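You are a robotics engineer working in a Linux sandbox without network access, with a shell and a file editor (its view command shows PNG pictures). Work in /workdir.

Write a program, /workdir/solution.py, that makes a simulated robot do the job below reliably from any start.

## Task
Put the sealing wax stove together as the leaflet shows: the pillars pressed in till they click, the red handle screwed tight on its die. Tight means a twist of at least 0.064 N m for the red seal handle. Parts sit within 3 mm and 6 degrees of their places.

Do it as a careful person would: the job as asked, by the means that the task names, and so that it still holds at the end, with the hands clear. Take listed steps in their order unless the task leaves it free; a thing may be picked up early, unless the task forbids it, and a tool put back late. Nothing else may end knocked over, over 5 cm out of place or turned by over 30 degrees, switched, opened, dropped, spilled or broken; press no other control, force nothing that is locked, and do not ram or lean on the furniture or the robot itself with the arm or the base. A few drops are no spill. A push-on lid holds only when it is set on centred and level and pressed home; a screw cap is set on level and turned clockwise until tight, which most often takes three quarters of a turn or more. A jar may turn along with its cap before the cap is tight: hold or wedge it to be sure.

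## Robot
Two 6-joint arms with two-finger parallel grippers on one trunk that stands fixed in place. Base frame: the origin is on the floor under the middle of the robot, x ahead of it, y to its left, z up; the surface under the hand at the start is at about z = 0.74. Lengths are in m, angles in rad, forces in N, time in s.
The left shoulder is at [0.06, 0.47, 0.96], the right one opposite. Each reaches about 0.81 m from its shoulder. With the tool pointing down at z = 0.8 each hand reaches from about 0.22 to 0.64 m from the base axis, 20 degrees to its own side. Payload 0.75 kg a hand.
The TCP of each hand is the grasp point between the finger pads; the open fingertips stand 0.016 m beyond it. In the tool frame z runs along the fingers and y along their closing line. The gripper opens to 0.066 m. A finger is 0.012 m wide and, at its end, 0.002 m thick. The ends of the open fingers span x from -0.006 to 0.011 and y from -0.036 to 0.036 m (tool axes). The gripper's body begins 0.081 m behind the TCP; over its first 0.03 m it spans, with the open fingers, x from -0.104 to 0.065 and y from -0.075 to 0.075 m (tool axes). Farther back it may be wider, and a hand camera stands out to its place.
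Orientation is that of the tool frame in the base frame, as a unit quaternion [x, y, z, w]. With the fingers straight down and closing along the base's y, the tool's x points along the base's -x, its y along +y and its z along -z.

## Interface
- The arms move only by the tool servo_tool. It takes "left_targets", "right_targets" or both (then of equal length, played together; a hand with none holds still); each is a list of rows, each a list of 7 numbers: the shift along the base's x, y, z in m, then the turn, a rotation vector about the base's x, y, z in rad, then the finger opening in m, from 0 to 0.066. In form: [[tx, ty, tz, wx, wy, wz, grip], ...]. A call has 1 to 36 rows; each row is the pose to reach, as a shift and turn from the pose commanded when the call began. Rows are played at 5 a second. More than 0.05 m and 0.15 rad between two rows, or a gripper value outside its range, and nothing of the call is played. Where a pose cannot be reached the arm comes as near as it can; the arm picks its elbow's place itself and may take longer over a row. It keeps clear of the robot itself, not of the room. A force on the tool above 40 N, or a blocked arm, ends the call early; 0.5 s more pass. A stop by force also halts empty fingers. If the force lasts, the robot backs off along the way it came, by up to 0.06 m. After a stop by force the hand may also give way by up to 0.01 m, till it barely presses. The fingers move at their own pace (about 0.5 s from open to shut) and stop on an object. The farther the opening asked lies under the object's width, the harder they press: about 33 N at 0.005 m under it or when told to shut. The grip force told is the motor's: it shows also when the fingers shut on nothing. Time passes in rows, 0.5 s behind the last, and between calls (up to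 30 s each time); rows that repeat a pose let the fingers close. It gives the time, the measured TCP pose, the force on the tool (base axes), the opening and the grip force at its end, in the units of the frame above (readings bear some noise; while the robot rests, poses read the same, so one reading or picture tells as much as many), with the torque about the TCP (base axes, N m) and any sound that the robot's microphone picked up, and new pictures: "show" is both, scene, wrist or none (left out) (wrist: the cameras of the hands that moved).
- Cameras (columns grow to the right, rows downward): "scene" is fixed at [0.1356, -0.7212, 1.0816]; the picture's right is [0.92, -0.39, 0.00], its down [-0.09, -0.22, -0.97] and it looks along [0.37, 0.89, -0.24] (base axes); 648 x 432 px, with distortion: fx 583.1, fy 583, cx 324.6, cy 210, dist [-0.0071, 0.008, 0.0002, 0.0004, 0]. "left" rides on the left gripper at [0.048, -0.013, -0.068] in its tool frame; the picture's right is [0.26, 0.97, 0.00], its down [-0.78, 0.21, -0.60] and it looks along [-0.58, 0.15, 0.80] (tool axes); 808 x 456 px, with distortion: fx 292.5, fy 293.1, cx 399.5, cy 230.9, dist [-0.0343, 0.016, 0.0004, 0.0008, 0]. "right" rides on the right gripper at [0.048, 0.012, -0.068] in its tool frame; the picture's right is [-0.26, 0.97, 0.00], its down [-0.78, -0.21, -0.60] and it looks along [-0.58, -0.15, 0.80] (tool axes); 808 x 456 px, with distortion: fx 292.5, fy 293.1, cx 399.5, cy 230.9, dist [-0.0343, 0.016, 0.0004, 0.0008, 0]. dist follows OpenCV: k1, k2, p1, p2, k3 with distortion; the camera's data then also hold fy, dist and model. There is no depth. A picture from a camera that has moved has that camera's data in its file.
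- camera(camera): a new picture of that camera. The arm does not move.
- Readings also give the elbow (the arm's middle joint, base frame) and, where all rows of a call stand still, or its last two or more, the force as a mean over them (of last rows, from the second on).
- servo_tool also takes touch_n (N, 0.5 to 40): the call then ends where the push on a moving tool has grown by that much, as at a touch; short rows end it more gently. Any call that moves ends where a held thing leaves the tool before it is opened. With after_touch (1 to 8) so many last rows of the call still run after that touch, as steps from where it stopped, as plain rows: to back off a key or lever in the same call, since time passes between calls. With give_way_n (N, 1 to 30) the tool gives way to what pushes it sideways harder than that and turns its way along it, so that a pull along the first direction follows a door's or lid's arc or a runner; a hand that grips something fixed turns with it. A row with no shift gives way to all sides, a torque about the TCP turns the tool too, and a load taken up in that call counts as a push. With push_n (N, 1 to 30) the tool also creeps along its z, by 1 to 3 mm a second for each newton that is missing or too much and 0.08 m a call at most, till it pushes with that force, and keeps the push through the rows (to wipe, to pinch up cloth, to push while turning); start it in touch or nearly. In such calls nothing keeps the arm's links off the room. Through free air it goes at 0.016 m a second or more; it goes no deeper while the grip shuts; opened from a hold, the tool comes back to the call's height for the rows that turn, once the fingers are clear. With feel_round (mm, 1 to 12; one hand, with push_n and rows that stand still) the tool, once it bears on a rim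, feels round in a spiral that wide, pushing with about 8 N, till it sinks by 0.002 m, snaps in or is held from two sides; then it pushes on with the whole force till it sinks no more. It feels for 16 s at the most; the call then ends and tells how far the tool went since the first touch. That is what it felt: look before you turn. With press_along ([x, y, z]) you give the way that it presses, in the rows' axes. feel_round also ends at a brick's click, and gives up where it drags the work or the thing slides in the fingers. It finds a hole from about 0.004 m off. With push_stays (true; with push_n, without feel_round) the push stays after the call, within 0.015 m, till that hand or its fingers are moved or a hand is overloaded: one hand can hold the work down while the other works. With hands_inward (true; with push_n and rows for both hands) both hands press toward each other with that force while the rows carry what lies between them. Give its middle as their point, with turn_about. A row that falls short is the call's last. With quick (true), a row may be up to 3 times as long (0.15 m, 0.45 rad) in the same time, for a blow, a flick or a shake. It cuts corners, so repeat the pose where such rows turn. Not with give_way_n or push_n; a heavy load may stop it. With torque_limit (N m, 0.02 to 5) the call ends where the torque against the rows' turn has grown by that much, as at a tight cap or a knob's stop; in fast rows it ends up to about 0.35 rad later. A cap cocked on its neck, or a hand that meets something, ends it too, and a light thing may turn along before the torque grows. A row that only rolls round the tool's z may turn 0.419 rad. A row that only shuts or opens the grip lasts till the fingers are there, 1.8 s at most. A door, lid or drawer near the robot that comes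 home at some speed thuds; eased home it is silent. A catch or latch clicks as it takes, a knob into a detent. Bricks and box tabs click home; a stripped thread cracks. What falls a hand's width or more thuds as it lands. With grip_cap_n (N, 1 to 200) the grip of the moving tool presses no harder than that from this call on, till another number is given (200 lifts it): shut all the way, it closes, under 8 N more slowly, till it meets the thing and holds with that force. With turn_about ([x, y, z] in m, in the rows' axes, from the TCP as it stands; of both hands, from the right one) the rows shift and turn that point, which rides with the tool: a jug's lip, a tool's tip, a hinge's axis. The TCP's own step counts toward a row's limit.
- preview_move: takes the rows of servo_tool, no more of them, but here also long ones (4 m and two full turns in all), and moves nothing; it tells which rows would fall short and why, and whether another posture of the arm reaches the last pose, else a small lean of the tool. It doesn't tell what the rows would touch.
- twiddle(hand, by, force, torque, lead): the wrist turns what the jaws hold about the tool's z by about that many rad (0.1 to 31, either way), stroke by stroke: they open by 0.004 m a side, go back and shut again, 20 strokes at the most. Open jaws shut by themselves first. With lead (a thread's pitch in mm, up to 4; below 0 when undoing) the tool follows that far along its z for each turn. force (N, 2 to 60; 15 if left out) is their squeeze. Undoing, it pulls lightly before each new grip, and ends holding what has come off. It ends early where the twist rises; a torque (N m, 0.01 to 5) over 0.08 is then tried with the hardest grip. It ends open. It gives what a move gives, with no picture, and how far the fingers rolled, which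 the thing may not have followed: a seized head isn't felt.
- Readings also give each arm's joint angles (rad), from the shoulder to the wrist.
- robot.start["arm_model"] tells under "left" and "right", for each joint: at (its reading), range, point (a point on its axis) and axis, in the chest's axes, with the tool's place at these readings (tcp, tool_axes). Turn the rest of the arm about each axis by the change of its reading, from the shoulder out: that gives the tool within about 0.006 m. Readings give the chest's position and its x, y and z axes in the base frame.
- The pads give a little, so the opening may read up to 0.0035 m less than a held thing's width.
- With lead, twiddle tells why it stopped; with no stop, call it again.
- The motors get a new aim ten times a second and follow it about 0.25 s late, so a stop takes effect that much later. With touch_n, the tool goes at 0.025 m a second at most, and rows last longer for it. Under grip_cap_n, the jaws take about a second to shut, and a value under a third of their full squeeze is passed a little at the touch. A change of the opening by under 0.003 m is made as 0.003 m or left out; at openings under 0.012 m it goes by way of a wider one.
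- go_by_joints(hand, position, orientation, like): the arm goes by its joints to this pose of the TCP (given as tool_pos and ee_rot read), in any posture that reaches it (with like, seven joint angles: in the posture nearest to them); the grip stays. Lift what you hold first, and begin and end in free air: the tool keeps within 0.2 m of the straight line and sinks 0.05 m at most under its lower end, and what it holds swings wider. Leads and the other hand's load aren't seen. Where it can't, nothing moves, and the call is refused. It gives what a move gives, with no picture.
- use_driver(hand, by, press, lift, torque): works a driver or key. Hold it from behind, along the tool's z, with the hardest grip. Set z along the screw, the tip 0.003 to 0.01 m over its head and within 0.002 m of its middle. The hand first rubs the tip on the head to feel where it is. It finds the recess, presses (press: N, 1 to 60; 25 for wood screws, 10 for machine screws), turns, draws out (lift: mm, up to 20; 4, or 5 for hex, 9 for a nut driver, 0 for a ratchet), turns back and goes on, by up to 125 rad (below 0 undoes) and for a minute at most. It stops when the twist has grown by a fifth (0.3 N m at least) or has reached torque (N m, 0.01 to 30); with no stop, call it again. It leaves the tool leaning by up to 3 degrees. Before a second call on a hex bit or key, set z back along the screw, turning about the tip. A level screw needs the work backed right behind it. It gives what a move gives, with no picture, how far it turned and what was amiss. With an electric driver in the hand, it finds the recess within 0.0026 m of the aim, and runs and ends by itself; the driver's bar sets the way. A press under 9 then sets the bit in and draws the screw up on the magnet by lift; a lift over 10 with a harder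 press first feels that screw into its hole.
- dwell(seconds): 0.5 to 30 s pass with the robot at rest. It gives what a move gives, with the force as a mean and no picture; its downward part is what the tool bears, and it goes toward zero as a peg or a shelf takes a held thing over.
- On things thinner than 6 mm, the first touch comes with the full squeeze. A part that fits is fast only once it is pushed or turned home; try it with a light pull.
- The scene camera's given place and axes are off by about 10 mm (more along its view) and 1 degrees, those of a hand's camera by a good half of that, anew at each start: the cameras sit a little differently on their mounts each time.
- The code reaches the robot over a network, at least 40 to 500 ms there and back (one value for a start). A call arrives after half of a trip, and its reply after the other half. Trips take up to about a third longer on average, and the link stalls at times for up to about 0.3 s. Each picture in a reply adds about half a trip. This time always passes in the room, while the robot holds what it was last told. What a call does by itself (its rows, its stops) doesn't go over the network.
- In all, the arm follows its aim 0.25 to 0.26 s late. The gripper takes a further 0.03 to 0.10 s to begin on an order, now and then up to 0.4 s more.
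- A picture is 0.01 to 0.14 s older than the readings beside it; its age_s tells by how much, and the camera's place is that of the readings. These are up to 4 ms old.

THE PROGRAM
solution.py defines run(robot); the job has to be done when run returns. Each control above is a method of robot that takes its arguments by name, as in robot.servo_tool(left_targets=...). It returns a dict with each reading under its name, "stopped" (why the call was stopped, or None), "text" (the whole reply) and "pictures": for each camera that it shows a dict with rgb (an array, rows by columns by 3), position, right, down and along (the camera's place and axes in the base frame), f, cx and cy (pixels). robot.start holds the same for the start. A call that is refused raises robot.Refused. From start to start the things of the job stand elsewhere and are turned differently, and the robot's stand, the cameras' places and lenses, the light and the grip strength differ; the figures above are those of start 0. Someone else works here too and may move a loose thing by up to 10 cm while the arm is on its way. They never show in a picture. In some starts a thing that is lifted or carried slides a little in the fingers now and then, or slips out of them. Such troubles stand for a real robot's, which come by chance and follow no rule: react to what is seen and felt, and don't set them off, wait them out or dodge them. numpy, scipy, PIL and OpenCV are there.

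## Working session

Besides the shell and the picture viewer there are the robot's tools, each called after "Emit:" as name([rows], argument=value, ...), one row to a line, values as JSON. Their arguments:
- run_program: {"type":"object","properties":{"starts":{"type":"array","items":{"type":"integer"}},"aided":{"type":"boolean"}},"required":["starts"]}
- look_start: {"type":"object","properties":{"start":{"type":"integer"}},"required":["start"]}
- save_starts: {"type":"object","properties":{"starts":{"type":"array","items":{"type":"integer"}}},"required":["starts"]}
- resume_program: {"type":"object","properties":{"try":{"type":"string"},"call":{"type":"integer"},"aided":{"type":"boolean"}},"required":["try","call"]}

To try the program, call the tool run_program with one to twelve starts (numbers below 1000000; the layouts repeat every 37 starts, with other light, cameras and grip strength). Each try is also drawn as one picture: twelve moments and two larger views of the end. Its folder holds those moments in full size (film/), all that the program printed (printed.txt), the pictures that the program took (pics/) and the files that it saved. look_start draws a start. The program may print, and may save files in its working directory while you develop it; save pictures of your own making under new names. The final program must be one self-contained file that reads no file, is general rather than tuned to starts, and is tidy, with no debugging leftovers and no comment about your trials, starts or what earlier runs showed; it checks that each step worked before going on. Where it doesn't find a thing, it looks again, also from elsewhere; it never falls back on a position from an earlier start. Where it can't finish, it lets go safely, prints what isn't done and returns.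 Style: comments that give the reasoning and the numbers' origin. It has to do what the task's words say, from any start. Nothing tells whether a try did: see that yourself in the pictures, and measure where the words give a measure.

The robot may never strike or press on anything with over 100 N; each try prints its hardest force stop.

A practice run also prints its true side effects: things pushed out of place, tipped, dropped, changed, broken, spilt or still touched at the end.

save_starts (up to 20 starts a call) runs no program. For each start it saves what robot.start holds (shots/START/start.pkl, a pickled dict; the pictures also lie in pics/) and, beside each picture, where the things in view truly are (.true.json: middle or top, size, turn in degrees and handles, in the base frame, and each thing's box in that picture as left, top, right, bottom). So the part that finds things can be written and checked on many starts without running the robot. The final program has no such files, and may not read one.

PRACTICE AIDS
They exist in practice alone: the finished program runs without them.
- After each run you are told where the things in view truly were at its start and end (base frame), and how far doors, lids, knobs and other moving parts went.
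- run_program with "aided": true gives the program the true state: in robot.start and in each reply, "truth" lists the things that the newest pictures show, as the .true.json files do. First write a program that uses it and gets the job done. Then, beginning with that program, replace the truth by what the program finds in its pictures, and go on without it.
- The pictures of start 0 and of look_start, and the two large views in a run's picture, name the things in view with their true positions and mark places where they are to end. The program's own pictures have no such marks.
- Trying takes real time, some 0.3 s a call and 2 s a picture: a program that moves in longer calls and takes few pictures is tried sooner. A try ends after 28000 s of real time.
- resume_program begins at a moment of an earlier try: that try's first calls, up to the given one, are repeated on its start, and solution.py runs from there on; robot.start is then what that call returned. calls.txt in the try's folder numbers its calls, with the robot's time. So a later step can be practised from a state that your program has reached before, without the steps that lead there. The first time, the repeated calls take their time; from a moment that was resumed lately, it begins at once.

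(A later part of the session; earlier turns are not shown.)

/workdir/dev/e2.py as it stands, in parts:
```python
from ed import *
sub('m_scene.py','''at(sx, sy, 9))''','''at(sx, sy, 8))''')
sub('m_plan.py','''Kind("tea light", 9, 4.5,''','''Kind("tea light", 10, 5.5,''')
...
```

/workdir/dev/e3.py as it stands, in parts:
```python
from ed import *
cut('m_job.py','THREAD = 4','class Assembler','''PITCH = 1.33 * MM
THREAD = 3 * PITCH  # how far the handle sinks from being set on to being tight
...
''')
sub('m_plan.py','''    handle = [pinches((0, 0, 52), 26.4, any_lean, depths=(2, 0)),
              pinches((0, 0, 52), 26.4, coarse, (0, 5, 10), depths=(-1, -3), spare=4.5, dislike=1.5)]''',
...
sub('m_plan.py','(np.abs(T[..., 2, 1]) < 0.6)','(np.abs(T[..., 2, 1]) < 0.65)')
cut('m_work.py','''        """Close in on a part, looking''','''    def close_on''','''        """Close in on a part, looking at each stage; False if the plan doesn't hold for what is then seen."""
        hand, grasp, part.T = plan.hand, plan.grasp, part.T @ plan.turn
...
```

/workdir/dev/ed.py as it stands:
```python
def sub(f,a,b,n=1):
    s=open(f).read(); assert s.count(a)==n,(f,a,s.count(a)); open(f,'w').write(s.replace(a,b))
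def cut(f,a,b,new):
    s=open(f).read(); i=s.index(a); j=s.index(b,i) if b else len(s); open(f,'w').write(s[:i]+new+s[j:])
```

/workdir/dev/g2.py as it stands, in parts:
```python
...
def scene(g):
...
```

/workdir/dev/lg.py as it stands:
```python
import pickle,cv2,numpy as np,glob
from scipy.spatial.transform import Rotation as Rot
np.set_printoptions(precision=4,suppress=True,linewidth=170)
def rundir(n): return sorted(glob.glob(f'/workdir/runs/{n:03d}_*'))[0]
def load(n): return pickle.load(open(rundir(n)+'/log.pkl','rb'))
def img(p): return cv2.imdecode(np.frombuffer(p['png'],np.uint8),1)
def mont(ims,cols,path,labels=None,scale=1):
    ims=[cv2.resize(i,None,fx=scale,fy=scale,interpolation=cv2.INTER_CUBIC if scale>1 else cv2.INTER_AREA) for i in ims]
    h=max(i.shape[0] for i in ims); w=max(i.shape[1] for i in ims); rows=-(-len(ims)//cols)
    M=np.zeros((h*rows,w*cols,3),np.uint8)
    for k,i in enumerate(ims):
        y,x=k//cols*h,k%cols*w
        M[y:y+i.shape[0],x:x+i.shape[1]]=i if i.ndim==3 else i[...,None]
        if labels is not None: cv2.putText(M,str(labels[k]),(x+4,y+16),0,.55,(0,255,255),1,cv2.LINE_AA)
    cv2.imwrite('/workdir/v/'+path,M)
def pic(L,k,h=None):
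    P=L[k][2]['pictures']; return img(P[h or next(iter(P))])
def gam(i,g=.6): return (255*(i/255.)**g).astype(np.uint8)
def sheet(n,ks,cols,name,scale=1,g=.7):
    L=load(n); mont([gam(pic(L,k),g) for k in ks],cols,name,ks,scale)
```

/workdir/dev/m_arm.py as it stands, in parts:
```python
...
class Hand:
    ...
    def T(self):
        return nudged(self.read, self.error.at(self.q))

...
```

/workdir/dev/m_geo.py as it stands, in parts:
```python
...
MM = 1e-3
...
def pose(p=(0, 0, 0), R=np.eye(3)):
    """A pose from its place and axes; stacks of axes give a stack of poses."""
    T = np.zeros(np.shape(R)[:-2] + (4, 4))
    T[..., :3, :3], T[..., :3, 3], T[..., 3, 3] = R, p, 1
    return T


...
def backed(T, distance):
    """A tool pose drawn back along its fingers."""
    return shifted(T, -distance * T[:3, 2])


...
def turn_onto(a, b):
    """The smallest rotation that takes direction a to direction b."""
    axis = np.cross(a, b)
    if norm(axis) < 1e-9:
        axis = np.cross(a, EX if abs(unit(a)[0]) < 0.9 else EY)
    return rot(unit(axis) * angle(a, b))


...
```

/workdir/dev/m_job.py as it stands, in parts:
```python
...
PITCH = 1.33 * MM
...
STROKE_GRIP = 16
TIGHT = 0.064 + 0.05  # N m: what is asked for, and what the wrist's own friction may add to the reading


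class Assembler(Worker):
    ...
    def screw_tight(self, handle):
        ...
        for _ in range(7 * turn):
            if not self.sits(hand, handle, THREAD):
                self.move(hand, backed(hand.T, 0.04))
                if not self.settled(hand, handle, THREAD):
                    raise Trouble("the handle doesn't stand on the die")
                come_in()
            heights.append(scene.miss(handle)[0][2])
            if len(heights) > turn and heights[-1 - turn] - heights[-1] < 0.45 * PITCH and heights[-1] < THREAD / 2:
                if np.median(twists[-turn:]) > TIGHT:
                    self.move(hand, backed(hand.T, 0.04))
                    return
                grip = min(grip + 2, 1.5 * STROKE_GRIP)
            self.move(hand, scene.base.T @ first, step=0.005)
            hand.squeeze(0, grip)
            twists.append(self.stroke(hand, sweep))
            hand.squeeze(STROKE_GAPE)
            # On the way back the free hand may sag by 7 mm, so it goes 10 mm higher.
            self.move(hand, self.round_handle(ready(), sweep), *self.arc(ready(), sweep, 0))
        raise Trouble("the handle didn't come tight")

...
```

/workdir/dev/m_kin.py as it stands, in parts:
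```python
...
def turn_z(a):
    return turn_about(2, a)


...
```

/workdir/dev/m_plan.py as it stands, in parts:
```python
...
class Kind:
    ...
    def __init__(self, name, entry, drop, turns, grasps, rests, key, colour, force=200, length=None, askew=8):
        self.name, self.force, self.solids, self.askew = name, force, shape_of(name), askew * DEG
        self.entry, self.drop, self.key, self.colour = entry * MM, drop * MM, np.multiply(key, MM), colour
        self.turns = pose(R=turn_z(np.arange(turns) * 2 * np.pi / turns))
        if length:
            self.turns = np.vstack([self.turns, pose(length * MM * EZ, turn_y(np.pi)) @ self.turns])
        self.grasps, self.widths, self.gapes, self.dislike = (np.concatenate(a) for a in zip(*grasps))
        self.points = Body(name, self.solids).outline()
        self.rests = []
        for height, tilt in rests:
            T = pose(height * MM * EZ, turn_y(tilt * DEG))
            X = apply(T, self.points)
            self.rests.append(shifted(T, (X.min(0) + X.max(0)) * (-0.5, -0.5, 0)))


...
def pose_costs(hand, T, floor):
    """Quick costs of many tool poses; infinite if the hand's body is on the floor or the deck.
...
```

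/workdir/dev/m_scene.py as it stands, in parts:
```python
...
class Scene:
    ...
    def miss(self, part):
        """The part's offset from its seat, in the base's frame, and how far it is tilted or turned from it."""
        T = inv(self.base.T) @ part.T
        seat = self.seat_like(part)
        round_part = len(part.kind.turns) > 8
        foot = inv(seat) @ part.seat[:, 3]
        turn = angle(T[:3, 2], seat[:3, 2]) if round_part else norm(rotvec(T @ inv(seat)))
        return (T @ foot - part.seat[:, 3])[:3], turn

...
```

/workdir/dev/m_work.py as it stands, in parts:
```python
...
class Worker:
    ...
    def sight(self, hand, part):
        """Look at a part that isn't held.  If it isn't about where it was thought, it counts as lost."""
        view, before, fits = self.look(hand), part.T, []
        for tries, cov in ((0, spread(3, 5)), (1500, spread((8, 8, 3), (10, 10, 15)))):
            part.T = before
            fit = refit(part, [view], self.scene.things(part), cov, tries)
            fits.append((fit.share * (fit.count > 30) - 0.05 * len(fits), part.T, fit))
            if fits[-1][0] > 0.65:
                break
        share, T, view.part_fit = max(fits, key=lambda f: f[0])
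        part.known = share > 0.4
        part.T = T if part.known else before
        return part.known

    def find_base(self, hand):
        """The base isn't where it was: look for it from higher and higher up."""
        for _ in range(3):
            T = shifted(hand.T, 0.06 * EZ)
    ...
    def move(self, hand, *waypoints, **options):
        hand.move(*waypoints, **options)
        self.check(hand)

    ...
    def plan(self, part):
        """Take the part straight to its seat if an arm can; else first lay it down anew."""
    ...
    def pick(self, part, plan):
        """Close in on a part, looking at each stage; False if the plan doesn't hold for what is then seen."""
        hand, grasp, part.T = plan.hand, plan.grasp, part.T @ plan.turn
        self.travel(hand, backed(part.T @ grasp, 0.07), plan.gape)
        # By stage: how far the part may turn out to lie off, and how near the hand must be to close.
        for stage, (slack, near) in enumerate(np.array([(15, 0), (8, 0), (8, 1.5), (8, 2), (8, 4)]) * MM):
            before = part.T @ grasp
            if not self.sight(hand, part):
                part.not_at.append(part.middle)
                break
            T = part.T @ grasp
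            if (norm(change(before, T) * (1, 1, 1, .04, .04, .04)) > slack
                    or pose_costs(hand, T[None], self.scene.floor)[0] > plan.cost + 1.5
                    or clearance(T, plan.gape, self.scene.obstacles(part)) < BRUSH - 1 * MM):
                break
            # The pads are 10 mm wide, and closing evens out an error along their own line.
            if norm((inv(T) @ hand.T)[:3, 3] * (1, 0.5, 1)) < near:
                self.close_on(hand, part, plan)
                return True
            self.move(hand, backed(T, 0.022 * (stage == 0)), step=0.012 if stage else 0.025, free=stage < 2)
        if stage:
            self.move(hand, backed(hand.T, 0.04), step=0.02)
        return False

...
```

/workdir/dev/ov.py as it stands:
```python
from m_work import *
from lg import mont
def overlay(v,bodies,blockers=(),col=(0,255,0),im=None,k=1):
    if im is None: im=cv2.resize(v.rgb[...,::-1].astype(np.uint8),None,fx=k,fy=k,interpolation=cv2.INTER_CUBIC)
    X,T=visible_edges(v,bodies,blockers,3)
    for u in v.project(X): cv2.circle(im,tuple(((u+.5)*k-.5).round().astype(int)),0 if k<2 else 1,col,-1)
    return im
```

```bash
cd /workdir/dev && cat > e4.py <<'EOF'
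from ed import *
sub('m_job.py','''TIGHT = 0.064 + 0.05  # N m: what is asked for, and what the wrist's own friction may add to the reading
''','''TIGHT = 0.064  # N m, as the task asks
''')
sub('m_job.py','''                if np.median(twists[-turn:]) > TIGHT:
                    self.move(hand, backed(hand.T, 0.04))
                    return
                grip = min(grip + 2, 1.5 * STROKE_GRIP)
''','''                # The reading is off by up to 0.05 N m; strokes on the loose thread tell by how much.
                loose = [twist for twist, height in zip(twists, heights) if height > heights[-1] + PITCH] or [0.05]
                if np.median(twists[-turn:]) - np.median(loose) > TIGHT:
                    self.move(hand, backed(hand.T, 0.04))
                    return
                # From 22 N on the pads would turn the whole base on the felt.
                grip = min(grip + 2, 20)
''')
sub('m_work.py','''        part.T = T if part.known else before
        return part.known
''','''        part.T = T if part.known else before
        if part.kind.round:
            # Its turn about its axis can't be seen, so that is kept as it was.
            part.T = pose(part.T[:3, 3], turn_onto(before[:3, 2], part.T[:3, 2]) @ before[:3, :3])
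        return part.known
''')
sub('m_work.py','''pose_costs(hand, T[None], self.scene.floor)[0] > plan.cost + 1.5''','''pose_costs(hand, T[None], self.scene.floor - 3 * MM)[0] > plan.cost + 1.5''')
sub('m_plan.py','''        self.turns = pose(R=turn_z(np.arange(turns) * 2 * np.pi / turns))
''','''        self.turns, self.round = pose(R=turn_z(np.arange(turns) * 2 * np.pi / turns)), turns > 4
''')
sub('m_scene.py','''        round_part = len(part.kind.turns) > 8
''','')
sub('m_scene.py','if round_part else','if part.kind.round else')
EOF
python e4.py && grep -n "def turn_onto" -A8 m_geo.py && python build.py x_job
```

```text
78:def turn_onto(a, b):
79-    """The smallest rotation that takes direction a to direction b."""
80-    axis = np.cross(a, b)
81-    if norm(axis) < 1e-9:
82-        axis = np.cross(a, EX if abs(unit(a)[0]) < 0.9 else EY)
83-    return rot(unit(axis) * angle(a, b))
84-
85-
86-def wrap(a, period=2 * np.pi):
['x_job', 'm_job', 'm_work', 'm_scene', 'm_plan', 'm_find', 'm_arm', 'm_kin', 'm_fit', 'm_model', 'm_view', 'm_geo']
```

Emit:
run_program(starts=[0,11,19,1,31,8,17,18], aided=true)

```text
start 0: the program ran to its end; ended at 678 s after 369 calls; force stops 0; side effects: none; picture: runs/018_start0/film.png
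truly, at the start (base frame, m): tea light middle [0.284, 0.318, 0.755], turned 158.0 degrees; copper hob plate middle [0.365, 0.19, 0.761], turned -90.0 degrees; wax melting spoon middle [0.576, -0.116, 0.753], turned 10.0 degrees; square brass seal die middle [0.327, -0.184, 0.76], turned 157.0 degrees; brass pillar middle [0.425, 0.29, 0.78], turned 90.0 degrees; brass pillar middle [0.425, 0.35, 0.78], turned 90.0 degrees; brass pillar middle [0.495, 0.29, 0.78], turned 90.0 degrees; brass pillar middle [0.495, 0.35, 0.78], turned 90.0 degrees; red seal handle middle [0.287, 0.041, 0.755], turned 129.0 degrees; wax project board middle [0.455, 0.1, 0.75], turned -90.0 degrees; walnut stove base middle [0.505, 0.08, 0.784], turned -90.0 degrees
truly, at the end (base frame, m): tea light middle [0.505, 0.13, 0.765], turned -75.0 degrees; copper hob plate middle [0.504, 0.131, 0.812], turned -90.0 degrees; wax melting spoon middle [0.505, 0.086, 0.814], turned -89.0 degrees; square brass seal die middle [0.48, 0.011, 0.768], turned -93.0 degrees; brass pillar middle [0.526, 0.152, 0.787], turned 88.0 degrees; brass pillar middle [0.484, 0.152, 0.787], turned 75.0 degrees; brass pillar middle [0.526, 0.11, 0.787], turned 75.0 degrees; brass pillar middle [0.484, 0.11, 0.787], turned 60.0 degrees; red seal handle middle [0.48, 0.011, 0.807], turned -154.0 degrees; wax project board middle [0.455, 0.1, 0.75], turned -90.0 degrees; keepsake box middle [0.465, -0.635, 0.755], turned -90.0 degrees; walnut stove base middle [0.505, 0.081, 0.784], turned -90.0 degrees; folded red t-shirt middle [0.5, -0.637, 0.775], turned -89.0 degrees; folded green t-shirt middle [0.508, -0.636, 0.754], turned -91.0 degrees
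Mishap: a pillar didn't click
The stove is assembled.

start 11: the program ran to its end; ended at 610 s after 343 calls; force stops 0; side effects: none; picture: runs/018_start11/film.png
truly, at the start (base frame, m): tea light middle [0.324, 0.05, 0.757], turned -148.0 degrees; copper hob plate middle [0.365, 0.19, 0.761], turned -90.0 degrees; wax melting spoon middle [0.409, -0.132, 0.755], turned -120.0 degrees; square brass seal die middle [0.563, -0.213, 0.76], turned -126.0 degrees; brass pillar middle [0.425, 0.29, 0.78], turned 90.0 degrees; brass pillar middle [0.425, 0.35, 0.78], turned 90.0 degrees; brass pillar middle [0.495, 0.29, 0.78], turned 90.0 degrees; brass pillar middle [0.495, 0.35, 0.78], turned 90.0 degrees; red seal handle middle [0.392, 0.044, 0.759], turned -83.0 degrees; wax project board middle [0.455, 0.1, 0.75], turned -90.0 degrees; walnut stove base middle [0.505, 0.08, 0.784], turned -90.0 degrees
truly, at the end (base frame, m): tea light middle [0.504, 0.131, 0.765], turned -133.0 degrees; copper hob plate middle [0.504, 0.131, 0.812], turned -90.0 degrees; wax melting spoon middle [0.504, 0.086, 0.814], turned -90.0 degrees; square brass seal die middle [0.479, 0.011, 0.768], turned -94.0 degrees; brass pillar middle [0.525, 0.151, 0.787], turned 75.0 degrees; brass pillar middle [0.483, 0.152, 0.787], turned 60.0 degrees; brass pillar middle [0.525, 0.109, 0.787], turned 76.0 degrees; brass pillar middle [0.483, 0.11, 0.787], turned 60.0 degrees; red seal handle middle [0.479, 0.011, 0.807], turned 151.0 degrees; wax project board middle [0.455, 0.1, 0.75], turned -90.0 degrees; keepsake box middle [0.465, -0.635, 0.755], turned -90.0 degrees; walnut stove base middle [0.504, 0.081, 0.784], turned -90.0 degrees; folded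 red t-shirt middle [0.5, -0.637, 0.775], turned -89.0 degrees
Mishap: the base is not to be found
The stove is assembled.

start 19: the program ran to its end; ended at 838 s after 526 calls; force stops 0; side effects: none; picture: runs/018_start19/film.png
truly, at the start (base frame, m): tea light middle [0.363, 0.427, 0.757], turned -107.0 degrees; copper hob plate middle [0.365, 0.19, 0.761], turned -90.0 degrees; wax melting spoon middle [0.431, -0.155, 0.754], turned 83.0 degrees; square brass seal die middle [0.277, -0.073, 0.753], turned -89.0 degrees; brass pillar middle [0.425, 0.29, 0.78], turned 90.0 degrees; brass pillar middle [0.425, 0.35, 0.78], turned 90.0 degrees; brass pillar middle [0.495, 0.29, 0.78], turned 90.0 degrees; brass pillar middle [0.495, 0.35, 0.78], turned 90.0 degrees; red seal handle middle [0.628, -0.127, 0.755], turned -12.0 degrees; walnut stove base middle [0.505, 0.08, 0.784], turned -90.0 degrees; wax project board middle [0.455, 0.1, 0.75], turned -90.0 degrees; wax stove leaflet middle [0.771, 0.19, 0.873], turned -84.0 degrees
truly, at the end (base frame, m): tea light middle [0.518, 0.119, 0.765], turned -133.0 degrees; copper hob plate middle [0.518, 0.121, 0.812], turned -77.0 degrees; wax melting spoon middle [0.522, 0.074, 0.8], turned -87.0 degrees; square brass seal die middle [0.277, -0.073, 0.753], turned -89.0 degrees; brass pillar middle [0.493, 0.136, 0.787], turned 87.0 degrees; brass pillar middle [0.543, 0.104, 0.787], turned 109.0 degrees; brass pillar middle [0.502, 0.095, 0.787], turned 102.0 degrees; red seal handle middle [0.628, -0.13, 0.755], turned -98.0 degrees; wax project board middle [0.455, 0.1, 0.75], turned -90.0 degrees; keepsake box middle [0.465, -0.635, 0.755], turned -90.0 degrees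; folded red t-shirt middle [0.5, -0.637, 0.775], turned -89.0 degrees; folded green t-shirt middle [0.508, -0.636, 0.754], turned -91.0 degrees
Mishap: the spoon doesn't sit in its place
Mishap: the spoon is not to be found
Mishap: the spoon is not to be found
Mishap: the spoon is not to be found
Mishap: the spoon is not to be found
Mishap: the spoon is not to be found
Mishap: the spoon is not to be found
Mishap: the spoon is not to be found
Not done: spoon, die, handle.

start 1: the program ran to its end; ended at 618 s after 377 calls; force stops 0; side effects: none; picture: runs/018_start1/film.png
truly, at the start (base frame, m): tea light middle [0.38, 0.009, 0.754], turned -156.0 degrees; copper hob plate middle [0.465, 0.14, 0.761], turned -90.0 degrees; wax melting spoon middle [0.52, -0.256, 0.754], turned 163.0 degrees; square brass seal die middle [0.559, -0.168, 0.76], turned 3.0 degrees; brass pillar middle [0.525, 0.24, 0.78], turned 90.0 degrees; brass pillar middle [0.525, 0.3, 0.78], turned 90.0 degrees; brass pillar middle [0.595, 0.24, 0.78], turned 90.0 degrees; brass pillar middle [0.595, 0.3, 0.78], turned 90.0 degrees; red seal handle middle [0.509, -0.05, 0.759], turned 63.0 degrees; wax project board middle [0.555, 0.05, 0.75], turned -90.0 degrees; walnut stove base middle [0.605, 0.03, 0.784], turned -90.0 degrees
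truly, at the end (base frame, m): tea light middle [0.602, 0.082, 0.765], turned -39.0 degrees; copper hob plate middle [0.601, 0.081, 0.812], turned -90.0 degrees; wax melting spoon middle [0.601, 0.037, 0.814], turned -90.0 degrees; square brass seal die middle [0.577, -0.039, 0.768], turned -93.0 degrees; brass pillar middle [0.623, 0.102, 0.787], turned 91.0 degrees; brass pillar middle [0.581, 0.102, 0.787], turned 74.0 degrees; brass pillar middle [0.623, 0.06, 0.787], turned 167.0 degrees; brass pillar middle [0.581, 0.06, 0.787], turned 61.0 degrees; red seal handle middle [0.577, -0.039, 0.807], turned -104.0 degrees
The stove is assembled.

start 31: the program ran to its end; ended at 539 s after 352 calls; force stops 0; side effects: none; picture: runs/018_start31/film.png
truly, at the start (base frame, m): tea light middle [0.382, 0.145, 0.755], turned -69.0 degrees; copper hob plate middle [0.465, 0.14, 0.761], turned -90.0 degrees; wax melting spoon middle [0.506, -0.01, 0.754], turned -86.0 degrees; square brass seal die middle [0.551, -0.237, 0.76], turned 56.0 degrees; brass pillar middle [0.525, 0.24, 0.78], turned 90.0 degrees; brass pillar middle [0.525, 0.3, 0.78], turned 90.0 degrees; brass pillar middle [0.595, 0.24, 0.78], turned 90.0 degrees; brass pillar middle [0.595, 0.3, 0.78], turned 90.0 degrees; red seal handle middle [0.431, -0.014, 0.759], turned 58.0 degrees; wax project board middle [0.555, 0.05, 0.75], turned -90.0 degrees; walnut stove base middle [0.605, 0.03, 0.784], turned -90.0 degrees
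truly, at the end (base frame, m): tea light middle [0.605, 0.08, 0.765], turned 84.0 degrees; copper hob plate middle [0.605, 0.081, 0.812], turned -90.0 degrees; wax melting spoon middle [0.604, 0.036, 0.814], turned -90.0 degrees; square brass seal die middle [0.58, -0.04, 0.768], turned 86.0 degrees; brass pillar middle [0.626, 0.101, 0.787], turned 39.0 degrees; brass pillar middle [0.584, 0.101, 0.787], turned 93.0 degrees; brass pillar middle [0.626, 0.059, 0.787], turned 149.0 degrees; brass pillar middle [0.584, 0.059, 0.787], turned 75.0 degrees; red seal handle middle [0.58, -0.04, 0.807], turned -86.0 degrees
The stove is assembled.

start 8: the program ran to its end; ended at 589 s after 412 calls; force stops 0; side effects: none; picture: runs/018_start8/film.png
truly, at the start (base frame, m): tea light middle [0.348, 0.091, 0.757], turned 38.0 degrees; copper hob plate middle [0.365, 0.19, 0.761], turned -90.0 degrees; wax melting spoon middle [0.401, -0.151, 0.758], turned 102.0 degrees; square brass seal die middle [0.282, -0.031, 0.757], turned 93.0 degrees; brass pillar middle [0.425, 0.29, 0.78], turned 90.0 degrees; brass pillar middle [0.425, 0.35, 0.78], turned 90.0 degrees; brass pillar middle [0.495, 0.29, 0.78], turned 90.0 degrees; brass pillar middle [0.495, 0.35, 0.78], turned 90.0 degrees; red seal handle middle [0.483, -0.157, 0.759], turned 73.0 degrees; wax project board middle [0.455, 0.1, 0.75], turned -90.0 degrees; walnut stove base middle [0.505, 0.08, 0.784], turned -90.0 degrees; wax stove leaflet middle [0.783, 0.154, 0.873], turned -82.0 degrees
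truly, at the end (base frame, m): tea light middle [0.504, 0.13, 0.765], turned 60.0 degrees; copper hob plate middle [0.506, 0.129, 0.812], turned -90.0 degrees; wax melting spoon middle [0.504, 0.084, 0.814], turned -91.0 degrees; square brass seal die middle [0.48, 0.01, 0.768], turned -93.0 degrees; brass pillar middle [0.526, 0.151, 0.787], turned 92.0 degrees; brass pillar middle [0.484, 0.151, 0.787], turned 75.0 degrees; brass pillar middle [0.526, 0.109, 0.787], turned 75.0 degrees; brass pillar middle [0.484, 0.109, 0.787], turned 60.0 degrees; red seal handle middle [0.48, 0.01, 0.807], turned 154.0 degrees; wax project board middle [0.455, 0.1, 0.75], turned -90.0 degrees; keepsake box middle [0.465, -0.635, 0.755], turned -90.0 degrees; folded red t-shirt middle [0.5, -0.637, 0.775], turned -89.0 degrees; walnut stove base middle [0.505, 0.08, 0.784], turned -90.0 degrees; folded green t-shirt middle [0.508, -0.636, 0.754], turned -91.0 degrees
Mishap: the spoon can't be got hold of
The stove is assembled.

start 17: the program ran to its end; ended at 632 s after 367 calls; force stops 0; side effects: none; picture: runs/018_start17/film.png
truly, at the start (base frame, m): tea light middle [0.352, 0.045, 0.757], turned -175.0 degrees; copper hob plate middle [0.415, 0.14, 0.761], turned -90.0 degrees; wax melting spoon middle [0.465, -0.067, 0.754], turned 99.0 degrees; square brass seal die middle [0.521, -0.146, 0.76], turned -63.0 degrees; brass pillar middle [0.475, 0.24, 0.78], turned 90.0 degrees; brass pillar middle [0.475, 0.3, 0.78], turned 90.0 degrees; brass pillar middle [0.545, 0.24, 0.78], turned 90.0 degrees; brass pillar middle [0.545, 0.3, 0.78], turned 90.0 degrees; red seal handle middle [0.64, -0.235, 0.759], turned -140.0 degrees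; wax project board middle [0.505, 0.05, 0.75], turned -90.0 degrees; walnut stove base middle [0.555, 0.03, 0.784], turned -90.0 degrees
truly, at the end (base frame, m): tea light middle [0.554, 0.081, 0.765], turned -156.0 degrees; copper hob plate middle [0.554, 0.081, 0.812], turned -90.0 degrees; wax melting spoon middle [0.553, 0.037, 0.814], turned -90.0 degrees; square brass seal die middle [0.529, -0.039, 0.768], turned 177.0 degrees; brass pillar middle [0.575, 0.102, 0.787], turned 89.0 degrees; brass pillar middle [0.533, 0.102, 0.787], turned 75.0 degrees; brass pillar middle [0.575, 0.06, 0.787], turned 60.0 degrees; brass pillar middle [0.533, 0.06, 0.787], turned 60.0 degrees; red seal handle middle [0.529, -0.039, 0.807], turned 143.0 degrees; wax project board middle [0.505, 0.05, 0.75], turned -90.0 degrees
The stove is assembled.

start 18: the program ran to its end; ended at 550 s after 348 calls; force stops 0; side effects: none; picture: runs/018_start18/film.png
truly, at the start (base frame, m): tea light middle [0.354, 0.018, 0.757], turned -52.0 degrees; copper hob plate middle [0.365, 0.14, 0.761], turned -90.0 degrees; wax melting spoon middle [0.365, -0.128, 0.758], turned -79.0 degrees; square brass seal die middle [0.464, -0.202, 0.76], turned 152.0 degrees; brass pillar middle [0.425, 0.24, 0.78], turned 90.0 degrees; brass pillar middle [0.425, 0.3, 0.78], turned 90.0 degrees; brass pillar middle [0.495, 0.24, 0.78], turned 90.0 degrees; brass pillar middle [0.495, 0.3, 0.78], turned 90.0 degrees; red seal handle middle [0.281, -0.03, 0.753], turned 160.0 degrees; wax project board middle [0.455, 0.05, 0.75], turned -90.0 degrees; walnut stove base middle [0.505, 0.03, 0.784], turned -90.0 degrees
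truly, at the end (base frame, m): tea light middle [0.504, 0.08, 0.765], turned -40.0 degrees; copper hob plate middle [0.505, 0.08, 0.812], turned -90.0 degrees; wax melting spoon middle [0.505, 0.035, 0.814], turned -90.0 degrees; square brass seal die middle [0.48, -0.04, 0.768], turned 87.0 degrees; brass pillar middle [0.526, 0.101, 0.787], turned 93.0 degrees; brass pillar middle [0.484, 0.101, 0.787], turned 76.0 degrees; brass pillar middle [0.526, 0.059, 0.787], turned 68.0 degrees; brass pillar middle [0.484, 0.059, 0.787], turned 60.0 degrees; red seal handle middle [0.48, -0.04, 0.807], turned -178.0 degrees; wax project board middle [0.455, 0.05, 0.75], turned -90.0 degrees
Mishap: the tea light has slid too far in the fingers
The stove is assembled.
```

```bash
cd /workdir/runs && grep -nE "STEP|TROUBLE|PLAN|!!" 018_start19/log.txt | cut -c1-150 | head -40; awk '$1>=160 && $1<=215' 018_start19/log.txt | cut -c1-170 | head -90
```

```text
9:11 --- STEP tea light t 19.6
10:11 PLAN tea light left 0.3 direct lean 10 side -2 spare 9
38:30 --- STEP pillar t 48.3
39:30 PLAN pillar left 0.0 direct lean 15 side 0 spare 9
74:57    !! snap None 
77:60 --- STEP pillar t 87.2
78:60 PLAN pillar left 0.2 direct lean 15 side 0 spare 9
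111:86    !! snap None 
114:89 --- STEP pillar t 124.2
115:89 PLAN pillar left 0.1 direct lean 15 side 0 spare 9
144:112    !! snap None 
147:115 --- STEP pillar t 157.1
148:115 PLAN pillar left 0.0 direct lean 10 side 0 spare 9
180:140    !! snap None 
183:143 --- STEP hob t 192.3
184:143 PLAN hob left 0.1 direct lean 10 side 0 spare 5
215:164 --- STEP spoon t 219.7
216:164 PLAN spoon right 0.1 aside lean 20 side -0 spare 9
239:180 PLAN spoon left 0.2 direct lean 20 side 2 spare 9
280:209 TROUBLE the spoon doesn't sit in its place
295:218 --- STEP spoon t 325.6
350:254 TROUBLE the spoon is not to be found
365:263 --- STEP spoon t 400.1
420:299 TROUBLE the spoon is not to be found
435:308 --- STEP spoon t 474.1
490:344 TROUBLE the spoon is not to be found
505:353 --- STEP spoon t 548.5
560:389 TROUBLE the spoon is not to be found
575:398 --- STEP spoon t 621.3
630:434 TROUBLE the spoon is not to be found
645:443 --- STEP spoon t 696.1
700:479 TROUBLE the spoon is not to be found
715:488 --- STEP spoon t 769.5
770:524 TROUBLE the spoon is not to be found
160 look 64/0.96 inn [ 0.1  0.  -0.   0.  -0.   0. ] base 468/0.85 [-0.   0.6  0.1 -0. ]
160    held 611/0.66 slid [ 0.  -0.1 -0.  -0.1 -0.1 -0. ] miss [-0.5  0.8  2.6] 0.2 true [-1. 51. 67.] t0 y-90.0
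161 move l t217 off [-0.1  0.4  0.3  0.2 -0.1  0.2] F [-4.7, 3.9, -2.5] g55.4 q [-0.7  0.8  1.1  0.2  1.1 -0.7]
162 grip l t219 off [-0.4 -0.7  0.1 -0.2  0.1 -0.1] F [8.0, -7.5, -0.7] g65.9 q [-0.7  0.8  1.1  0.2  1.1 -0.7]
163 move l t220 off [ 1.6  0.8  1.2 -0.2 -0.3  0.1] F [1.3, -1.0, -5.6] g65.9 q [-0.7  0.7  1.1  0.1  1.2 -0.7]
164 look 160/0.97 inn [0.  0.4 0.  0.1 0.  0.1] base 448/0.85 [ 0.   0.7 -0.4 -0. ]
164    sight hob True 434/0.71 moved [-0.5  0.6 -0.3 -0.2 -0.  -0. ] at [-0. 51. 64.] t0 miss [-0.4  0.5  0.1] 0.3 true [-1. 51. 65.] t0 y-90.0
164 --- STEP spoon t 219.7
164 PLAN spoon right 0.1 aside lean 20 side -0 spare 9
165 move l t224 off [-0.   0.3  1.3 -0.1 -0.1 -0.1] F [2.6, -1.0, -0.5] g65.9 q [-0.6 -0.5  2.3  0.   1.3  0. ]
166 move r t228 off [-0.6 -0.1  0.6 -0.1  0.1 -0.2] F [1.4, 0.8, -2.4] g30.0 q [ 0.6  0.5  1.6  0.2  0.9 -0.8]
167 look 266/0.91 inn [-0.3 -2.9 -0.7  0.1 -0.6 -0. ] base 375/0.73 [-0.3 -0.2  0.3 -0.1]
167    sight spoon True 281/0.87 moved [ 1.6  0.7 -5.   2.6 -1.6  1.1] at [ -74. -235.    7.] t7 true [ -74. -235.    7.] t6 y83.0
168 move r t231 off [ 0.3 -1.   1.   0.2 -0.  -0.3] F [1.0, 1.1, -1.2] g30.0 q [ 0.6  0.6  1.7  0.2  0.7 -0.9]
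169 look 232/0.82 inn [ 0.4  0.4 -0.1 -0.1 -0.   0.1] base 391/0.75 [-0.3  0.4  0.4 -0.1]
169    sight spoon True 376/0.87 moved [-0.  -0.2  0.2  0.1 -0.4  0. ] at [ -74. -236.    8.] t7 true [ -74. -235.    7.] t6 y83.0
170 move r t233 off [-0.3 -0.7 -0.1  0.1  0.1 -0.2] F [3.8, 2.3, -2.7] g30.0 q [ 0.7  0.6  1.7  0.3  0.7 -0.9]
171 look 244/0.81 inn [ 0.3 -0.2 -0.1 -0.1 -0.1  0. ] base 359/0.80 [-0.6 -0.5  0.4 -0.1]
171    sight spoon True 468/0.70 moved [-0.   0.  -0.  -0.  -0.3  0. ] at [ -74. -236.    8.] t7 true [ -74. -235.    7.] t6 y83.0
172 grip r t235 off [ 0.   0.   0.2 -0.  -0.  -0. ] F [3.5, 2.6, 0.7] g10.5 q [ 0.7  0.6  1.7  0.3  0.7 -0.9]
173 move r t236 off [-0.2  0.   1.3 -0.  -0.   0.1] F [1.9, 1.4, -8.0] g10.5 q [ 0.7  0.6  1.6  0.2  0.8 -0.8]
174 look 265/0.86 inn [-0.  -0.1  0.1  0.   0.  -0.1] base 233/0.75 [-0.1  0.1 -0.  -0.1]
174    held 308/0.73 slid [-0.   0.1 -0.  -0.8 -0.2  0.2] miss [ -79.1 -331.3  -14.2] 173.1 true [ -74. -236.   49.] t6 y83.0
175 move r t242 off [-1.5  0.3  0.3 -0.1  0.2 -0.4] F [-1.5, -3.2, -2.3] g10.5 q [ 1.1  0.9  1.1 -0.2  1.1  1.3]
176 look 67/0.86 inn [ 5.4  0.6  1.1 -0.  -0.8  0.1] base 194/0.86 [-0.3  0.3  1.4 -0.1]
176    held 308/0.76 slid [ 0.  -0.1 -0.1 -1.  -0.   0.4] miss [-196.7 -118.9  -35.2] 89.9 true [-151.  -69.   27.] t6 y0.0
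177 move r t245 off [ 0.7  0.8  2.8  0.2 -0.1 -0.2] F [-1.5, -2.0, -1.1] g10.5 q [ 1.1  0.9  1.1 -0.2  1.1  1.3]
178 grip r t246 off [ 0.  -0.1  0.2 -0.  -0.1 -0. ] F [-3.0, -6.5, -1.4] g23.4 q [ 1.1  0.9  1.1 -0.2  1.1  1.3]
179 move r t247 off [ 0.4  1.7  3.2  0.4  0.1 -0.1] F [9.2, 16.8, -4.4] g23.4 q [ 1.1  0.9  1.1 -0.2  1.1  1.3]
180 look 95/0.92 inn [-0.1 -0.4 -0.5 -0.1  0.1 -0.1] base 249/0.86 [0.5 0.2 1.2 0.2]
180    sight spoon True 324/0.76 moved [ 0.4  0.1 -2.5  1.9 -0.2 -0.1] at [-154.  -69.    7.] t7 true [-155.  -69.    7.] t6 y0.0
180 PLAN spoon left 0.2 direct lean 20 side 2 spare 9
181 move r t252 off [ 0.6 -0.1  0.   0.2 -0.3  0.2] F [0.5, -0.5, -1.3] g23.4 q [ 0.5 -0.4  2.2  0.   1.2  0. ]
182 move l t256 off [-1.8 -0.5 -0.2 -0.2  0.3 -0.3] F [-1.0, 2.6, -2.5] g30.0 q [-1.1  0.8  1.2  0.3  1.2 -1.1]
183 look 234/0.82 inn [ 0.1 -0.   1.4 -0.1 -0.  -0. ] base 265/0.74 [ 0.   0.8 -0.5  0.3]
183    sight spoon True 280/0.66 moved [ 0.   0.7  0.  -0.9  0.3 -0.1] at [-154.  -69.    7.] t7 true [-155.  -69.    7.] t6 y0.0
184 move l t258 off [-0.3  1.7  0.2  0.2  0.   0.1] F [-4.3, 7.9, -0.4] g30.0 q [-1.1  0.8  1.2  0.3  1.1 -1.1]
185 look 177/0.77 inn [-0.7 -0.3  0.4 -0.   0.1 -0.1] base 315/0.71 [ 0.4  0.9 -0.6  0.4]
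185    sight spoon True 357/0.70 moved [ 0.   0.1  0.1 -0.1 -0.1 -0. ] at [-154.  -69.    7.] t7 true [-155.  -69.    7.] t6 y0.0
186 move l t260 off [-0.8 -0.9  0.4  0.   0.1 -0.2] F [3.6, -6.8, -1.1] g30.0 q [-1.1  0.9  1.2  0.3  1.  -1.1]
187 look 110/0.76 inn [-0.2  0.2 -0.2  0.   0.1  0. ] base 330/0.73 [ 0.3  0.9 -0.7 -0.1]
187    sight spoon True 429/0.66 moved [ 0.   0.2 -0.   0.4 -0.   0.1] at [-154.  -68.    7.] t7 true [-155.  -69.    7.] t6 y0.0
188 grip l t262 off [ 0.2 -0.1  0.1 -0.  -0.  -0. ] F [4.2, -8.0, 0.3] g10.5 q [-1.1  0.9  1.2  0.3  1.  -1.1]
189 move l t264 off [-0.4 -0.2  0.1 -0.2 -0.1 -0. ] F [-0.8, -0.9, -7.5] g10.1 q [-1.1  0.8  1.2  0.3  1.1 -1.1]
190 look 186/0.75 inn [ 0.6 -0.1  0.5 -0.  -0.1 -0.2] base 82/0.79 [ 0.1  0.4 -0.6 -0.2]
190    held 266/0.63 slid [ 0.5  0.3  1.3 -6.1 -6.4  2.4] miss [-198.3 -117.3  -21.4] 89.1 true [-154.  -69.   45.] t12 y-1.0
191 move l t270 off [ 1.5  1.2  1.2 -0.  -0.3 -0. ] F [8.2, -5.2, 0.7] g9.7 q [-0.6  1.1  0.5 -0.2  1.6  1. ]
192 look 94/0.88 inn [-0.2  0.2 -0.3  0.1  0.2  0.4] base 370/0.82 [-0.7  0.5  0.8  0. ]
192    held 257/0.44 slid [-0.2 -0.2  0.2 -4.3 -3.9  1.9] miss [ 3.5  0.2 30.9] 6.4 true [  3.   7. 101.] t18 y-89.0
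193 move l t274 off [ 3.2  0.1  9.2 -0.7 -0.9  0.2] F [-5.2, 3.3, 1.1] g9.7 q [-0.6  1.2  0.3 -0.2  1.8  0.9]
194 look 107/0.78 inn [-2.5  3.  -1.9  1.1  1.   1.1] base 202/0.84 [-3.1  5.   4.7  0.3]
194    held 265/0.55 slid [ 0.2 -0.1  1.5 -7.7  3.2  0.1] miss [-6.   6.7 18.9] 8.5 true [-7. 13. 81.] t13 y-88.0
195 move l t280 off [ 1.1 -1.6  6.4 -0.4 -0.7  0.2] F [-6.4, 3.4, 2.5] g9.7 q [-0.6  1.2  0.3 -0.3  1.8  1. ]
196 look 77/0.13 inn [ 0. -0.  0. -0. -0. -0.] base 173/0.56 [ 9.3 -2.3 -3.9  0.9]
196    held 328/0.69 slid [-1.3 -0.2 -0.6 -2.7 20.   0.9] miss [-21.1  18.7  36.4] 20.1 true [-19.  21.  73.] t19 y-96.0
197 move l t289 off [-3.1  1.3 -5.6  0.6  0.  -0.1] F [-11.8, 4.9, -4.1] g9.7 q [-0.5  1.2  0.4 -0.6  1.6  1. ]
198 look 125/0.74 inn [ 1.5  0.1  0.2 -0.1 -0.2  0.4] base 289/0.78 [15.2 -7.6  1.   8.2]
198    held 429/0.53 slid [ 0.2 -0.4  0.7  0.5 24.   0.1] miss [10.1  3.  15.4] 28.0 true [12.  2. 64.] t22 y-98.0
200 move l t302 off [-1.1  0.7 -7.7  0.7 -0.3 -0.6] F [6.8, -3.8, -5.4] g9.7 q [-0.4  1.   1.1 -1.2  1.1  1.5]
201 look 73/0.36 inn [-0. -0.  0. -0. -0. -0.] base 91/0.29 [15.2 -7.6  1.   8.2]
201    held 252/0.29 slid [ 0.  0. -0.  0.  0.  0.] miss [ 0.5 -3.9 -1.8] 0.9 true [18. -4. 62.] t20 y-88.0
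202 move l t307 off [-1.8  0.2 -5.9  0.4  0.6 -0. ] F [-7.2, 3.7, -1.8] g9.7 q [-0.4  1.   1.2 -1.2  1.1  1.5]
203 look 73/0.31 inn [-0. -0.  0. -0. -0. -0.] base 44/0.43 [15.2 -7.6  1.   8.2]
203    held 341/0.17 slid [ 0.  0. -0.  0.  0.  0.] miss [-2.2 -2.3 -0.1] 0.8 true [15. -2. 63.] t20 y-88.0
204 grip l t310 off [-0.1 -0.6  1.  -0.2 -0.1 -0.2] F [-7.2, 2.6, -1.4] g21.8 q [-0.4  1.   1.2 -1.2  1.1  1.5]
205 move l t311 off [ 0.6 -0.1 -1.5 -0.1  0.3  0.2] F [15.3, -6.6, -7.7] g21.8 q [-0.4  0.9  1.2 -1.2  1.1  1.5]
206 look 168/0.39 inn [-0. -0.  0. -0. -0. -0.] base 164/0.32 [15.2 -7.6  1.   8.2]
206    sight spoon False 380/0.23 moved [0. 0. 0. 0. 0. 0.] at [15. -2. 69.] t1 miss [ 0.  0. -0.] 0.0 true [17. -6. 53.] t36 y-88.0
207 move l t316 off [ 2.4  0.4  0.8 -0.1 -0.1  0.1] F [8.1, -7.0, 0.3] g65.9 q [-0.7  0.8  1.   0.   1.2  0.4]
208 look 147/0.89 inn [ 0.  -0.1  0.2 -0.  -0.  -0.1] base 406/0.64 [23.9 -9.9  0.4 13.1]
209 look 140/0.93 inn [-0.1 -0.1  0.1 -0.   0.  -0. ] base 399/0.67 [ 23.8 -10.1   0.6  13.1]
209    sight spoon False 265/0.22 moved [-0. -0.  0.  0.  0.  0.] at [23. -4. 68.] t0 miss [ 0.1  0.2 -0.2] 0.0 true [17. -6. 53.] t43 y-87.0
209 TROUBLE the spoon doesn't sit in its place
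209 --- recover
210 grip l t319 off [-0.1  0.1 -0.2  0.1 -0.1  0. ] F [6.7, -4.7, -0.6] g65.9 q [-0.7  0.8  1.   0.   1.2  0.4]
211 move l t320 off [ 0.4 -0.7  1.8 -0.2 -0.1 -0.1] F [0.9, -1.5, -6.2] g65.9 q [-0.7  0.7  1.   0.   1.3  0.4]
211 --- inspect
212 move l t322 off [-0.1  0.9 -6.9  0.3  0.6 -0. ] F [6.1, -5.3, -1.4] g65.9 q [-0.7  0.8  1.   0.   1.2  0. ]
213 look 120/0.93 inn [ 0.   0.7 -0.3  0.2  0.  -0. ] base 466/0.73 [24.2 -9.3 -0.  13.2]
214 look 119/0.93 inn [ 0.   0.   0.1 -0.  -0.   0. ] base 467/0.73 [24.2 -9.2 -0.  13.2]
214    sight hob True 404/0.64 moved [ 0.4  0.7 -0.1  0.3  0.2 -0.3] at [13. 41. 64.] t0 miss [ 0.6  0.6 -0.1] 0.5 true [13. 41. 65.] t0 y-77.0
215 look 119/0.93 inn [ 0.1 -0.   0.1 -0.  -0.  -0. ] base 466/0.73 [24.2 -9.2 -0.1 13.2]
215    sight spoon False 225/0.27 moved [-0. -0.  0.  0.  0.  0.] at [23. -4. 68.] t0 miss [-0.1 -0.1  0.1] 0.0 true [17. -6. 53.] t43 y-87.0
```

```bash
cd /workdir/dev && cat rv.py; cat m_fit.py
```

```text
from m_job import *
import pickle,glob,json,cv2,os
from lg import mont,gam
from ov import overlay
np.set_printoptions(precision=1,suppress=True,linewidth=190)
U6=np.repeat([MM,DEG],3)
class Run:
    def __init__(s,name):
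        s.d='/workdir/runs/'+name; s.base,s.rec=pickle.load(open(s.d+'/log.pkl','rb'))
        files=sorted(f for f in glob.glob(s.d+'/pics/*.png') if not os.path.basename(f).startswith('000'))
        ks=[k for k,r in enumerate(s.rec) if k and r[2].get('pictures')]
        s.file=dict(zip(ks[::-1],files[::-1])); s.ks=ks
    def looks(s): return [k+s.base for k in s.ks if 'cam' in s.rec[k][3]]
    def get(s,n):
        k=n-s.base; _,_,o,t=s.rec[k]; p=dict(o['pictures'][t['hand']]); p['rgb']=cv2.imread(s.file[k])[...,::-1]
        v=View(p); v.T=t['cam']; v.hidden=finger_mask(v,t['mount'],t['opening'])
        sc=Scene(t['work']); sc.base.T=t['base']
        for part,(_,T,known) in zip(sc.parts,t['parts']): part.T,part.known=T,known
        v.truth=o.get('truth'); v.tool=t['tool']
        return v,sc
def crop(v,sc,part,k=2,size=(200,130),both=True,at=None):
    c=v.project((part.middle if at is None else at)[None])[0]; x0=int(np.clip(c[0]-size[0]/2,0,v.width-size[0])); y0=int(np.clip(c[1]-size[1]/2,0,v.height-size[1]))
    im=overlay(v,[part],sc.things(part),k=k); raw=cv2.resize(v.rgb[...,::-1].astype(np.uint8),None,fx=k,fy=k,interpolation=cv2.INTER_CUBIC)
    f=lambda i:i[y0*k:(y0+size[1])*k,x0*k:(x0+size[0])*k]
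    return [f(raw),f(im)] if both else [f(im)]
from m_model import *
# ------------------------------------------------- fitting shapes to pictures

# Edges are found to about 0.3 px, but some ten neighbours err alike.
EDGE_VARIANCE = 0.3 ** 2 * 10


def spread(shift, turn):
    """Covariance of a pose from its sigmas in mm and degrees (one or three each)."""
    return np.diag(np.r_[np.ones(3) * np.multiply(shift, MM), np.ones(3) * np.multiply(turn, DEG)] ** 2)


def visible_edges(view, bodies, blockers, spacing=5):
    """Edge samples of these bodies that the view shows, about `spacing` px apart."""
    pieces = []
    for body in bodies:
        near = max(min(body.distance(view.eye[None])[0], 0.6), 0.06)
        pieces.append(body.edges(view.eye, near * spacing / view.focal[0]))
    X, T = joined(pieces)
    ok = (apply(inv(view.T), X)[:, 2] > 0.02) & view.shows(view.project(X))
    X, T = X[ok], T[ok]
    for body in list(bodies) + [b for b in blockers if b not in bodies]:
        if len(X):
            ok = ~body.blocks(view.eye, X)
            X, T = X[ok], T[ok]
    return X, T


class Matches:
    """Model edge points in one view, each with the picture's edges near it."""

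    def __init__(self, view, X, T, reach):
        self.view, self.X, self.uv = view, X, view.project(X)
        along = unit(view.project(X + 1e-4 * T) - self.uv)
        self.normal = np.c_[-along[:, 1], along[:, 0]]
        self.offset, strength = view.edges_across(self.uv, self.normal, reach)
        # Grain makes steps of up to 4 % of the brightness; real edges mostly over 20 %.
        self.trust = np.clip((strength - 0.04) / 0.16, 0, 1)
        # The shapes are known to 0.2 mm, which close to the camera is a pixel or more.
        self.slack = 0.2 * MM * view.focal[0] / apply(inv(view.T), X)[:, 2:]

    def across(self, X):
        return ((self.view.project(X) - self.uv) * self.normal).sum(-1)

    def weigh(self, D, pivot, scale):
        """Residuals, robust weights, variances and Jacobian, with the model moved by D."""
        X, scale = apply(D, self.X), np.hypot(scale, self.slack)
        at = self.across(X[None] + np.vstack([np.zeros(3), 1e-5 * np.eye(3)])[:, None])
        slope = (at[1:] - at[0]).T / 1e-5
        miss = self.offset - at[0][:, None]
        weight = self.trust / (1 + (miss / scale) ** 2) ** 2
        best = weight.argmax(1)[:, None]
        miss, weight = (np.take_along_axis(a, best, 1)[:, 0] for a in (miss, weight))
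        variance = EDGE_VARIANCE * np.maximum(scale[:, 0], 1) ** 2
        return miss, weight, variance, np.c_[slope, np.cross(X - pivot, slope)]


class Fit:
    """What a fit found: its information matrix, and how many samples met an edge."""

    def __init__(self, info, hits, count):
        self.info, self.hits, self.count = info, hits, count
        self.share = hits / max(count, 1)


def fit_pose(views, sample, mover, prior, cov, reaches, pivot):
    """Move mover.T, a body or the one view's camera, till the edges agree.

    sample(view) gives the model's edge points; prior and cov (about the pivot)
    hold the pose in the directions that the pictures leave open.
    """
    is_camera = mover is views[0]
    stiffness = np.linalg.inv(cov)
    result = Fit(np.zeros((6, 6)), 0, 0)
    for reach in reaches:
        found = [(view, *sample(view)) for view in views]
        found = [Matches(*f, reach) for f in found if len(f[1])]
        if not found:
            return Fit(np.zeros((6, 6)), 0, 0)
        start = mover.T
        for scale in np.array([0.6, 0.45, 0.35, 0.35]) * reach:
            D = np.eye(4) if is_camera else mover.T @ inv(start)
            miss, weight, variance, J = (np.concatenate(a) for a in zip(*(m.weigh(D, pivot, scale) for m in found)))
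            J = -J if is_camera else J
            weighted = J.T * weight / variance
            info = weighted @ J
            pull = weighted @ miss + stiffness @ change(mover.T, prior, pivot)
            mover.T = nudged(mover.T, np.linalg.solve(info + stiffness, pull), pivot)
        result = Fit(info, weight.sum(), len(weight))
    return result


def edge_field(view, blur):
    """Per pixel, how strongly and which way edges run, for coarse searches."""
    g = cv2.GaussianBlur(view.rgb, (0, 0), blur)
    level = 25 + g.mean(2, keepdims=True)
    gx, gy = (cv2.Sobel(g, -1, *d) * blur / 8 / level for d in ((1, 0), (0, 1)))
    field = np.dstack([(gx * gx).sum(2), (gx * gy).sum(2), (gy * gy).sum(2)])
    field /= field[..., :1] + field[..., 2:] + 0.06 ** 2
    field[view.hidden] = 0
    return field


def field_scores(view, field, X, T):
    """For each row of edge points X with tangents T, the agreement with the field."""
    uv = view.project(X)
    t = unit(view.project(X + 1e-4 * T) - uv)
    tx, ty = t[..., 0], t[..., 1]
    uv = uv.astype(np.float32)
    f = cv2.remap(field, uv[..., 0], uv[..., 1], cv2.INTER_LINEAR)
    # Edges along the tangent count in full, crossing ones by half against it.
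    return (f[..., 0] * (ty * ty - tx * tx / 2) - f[..., 1] * 3 * tx * ty
            + f[..., 2] * (tx * tx - ty * ty / 2)).sum(-1)


def likely_poses(views, sample, mover, cov, pivot, blur, tries=3000, keep=4):
    """Draw poses around mover.T as cov spreads them; return the best few."""
    is_camera = mover is views[0]
    draws = np.random.default_rng(0).multivariate_normal(np.zeros(6), cov, tries)
    draws[0] = 0
    R = Rotation.from_rotvec(draws[:, 3:]).as_matrix()
    score = np.zeros(tries)
    for view in views:
        X, T = (a[::max(1, len(a) // 150)] for a in sample(view))
        if not len(X):
            continue
        if is_camera:
            X, T = (X - pivot - draws[:, None, :3]) @ R + pivot, T @ R
        else:
            X, T = (X - pivot) @ R.swapaxes(1, 2) + pivot + draws[:, None, :3], T @ R.swapaxes(1, 2)
        score += field_scores(view, edge_field(view, blur), X, T)
    return [nudged(mover.T, draws[k], pivot) for k in np.argsort(-score)[:keep]]


def best_fit(views, sample, mover, starts, cov, reaches, pivot):
    """Fit from each of several starting poses and keep the one that meets most edges."""
    prior, tried = mover.T, []
    for T in starts:
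        mover.T = T
        fit = fit_pose(views, sample, mover, prior, cov, reaches, pivot)
        tried.append((fit, mover.T))
    fit, mover.T = max(tried, key=lambda t: t[0].hits * t[0].share)
    return fit


def finger_edges(opening):
    X, T = [], []
    for side in (-1, 1):
        for a, b, first, last, count in FINGER_LINES:
            a, b = on_finger([a, b], side, opening)
            X.append(a + np.linspace(first, last, count)[:, None] * (b - a))
            T.append(np.tile(unit(b - a), (count, 1)))
    return np.vstack(X), np.vstack(T)


def find_mount(view, told, opening):
    """Where the camera sits on the hand, from the outline of the open fingers."""
    view.T = told
    X, T = finger_edges(opening)
    uv = view.project(X[::3])
    t = unit(view.project(X[::3] + 1e-4 * T[::3]) - uv)
    normal = np.c_[-t[:, 1], t[:, 0]]
    inside = view.project(np.array([on_finger((2, 6, -3), np.sign(y), opening) for y in X[::3, 1]]))
    normal *= np.sign(((uv - inside) * normal).sum(1))[:, None]
    light = np.log(cv2.GaussianBlur(view.rgb, (0, 0), 1.5).max(2) + 15)

    def lit(uv):
        uv = uv.astype(np.float32)
        return cv2.remap(light, uv[..., 0], uv[..., 1], cv2.INTER_LINEAR, borderMode=cv2.BORDER_REPLICATE)

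    # The black fingers are darker than all behind them; mounts are off by some 6 mm.
    shift = np.zeros(3)
    for span, step, gap in ((21, 1.5, 5), (2, 0.5, 2)):
        grid = np.arange(-span, span + 0.1, step) * MM
        grid = np.stack(np.meshgrid(grid, grid, grid), -1).reshape(-1, 3) + shift
        uv = view.project(X[None, ::3] - grid[:, None])
        shift = grid[np.clip(lit(uv + gap * normal) - lit(uv - gap * normal), -0.6, 0.6).mean(1).argmax()]
    view.T = shifted(told, shift)
    fit = fit_pose([view], lambda v: (X, T), view, told, spread(6, 0.6), (6, 4, 2), told[:3, 3])
    return view.T, fit.share


def finger_mask(view, mount, opening):
    """The pixels that the hand's own fingers cover, with a margin of 4 px."""
    mask = np.zeros((view.height, view.width), np.uint8)
    rings = np.array([[(x, y, z) for x in xs for y in ys] for z, xs, ys in FINGER])
    for side in (-1, 1):
        for a, b in zip(rings, rings[1:]):
            corners = np.vstack([a, b])
            skin = corners[:, None] + np.linspace(0, 1, 8)[:, None, None, None] * (corners - corners[:, None])
            C = apply(inv(mount), on_finger(skin.reshape(-1, 3), side, opening))
            uv = view.pixels(C[(np.abs(C[:, :2]) < 2.5 * C[:, 2:]).all(1)])
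            if len(uv):
                cv2.fillConvexPoly(mask, cv2.convexHull(uv.round().astype(np.int32)), 1)
    return cv2.dilate(mask, np.ones((9, 9), np.uint8)) > 0
```

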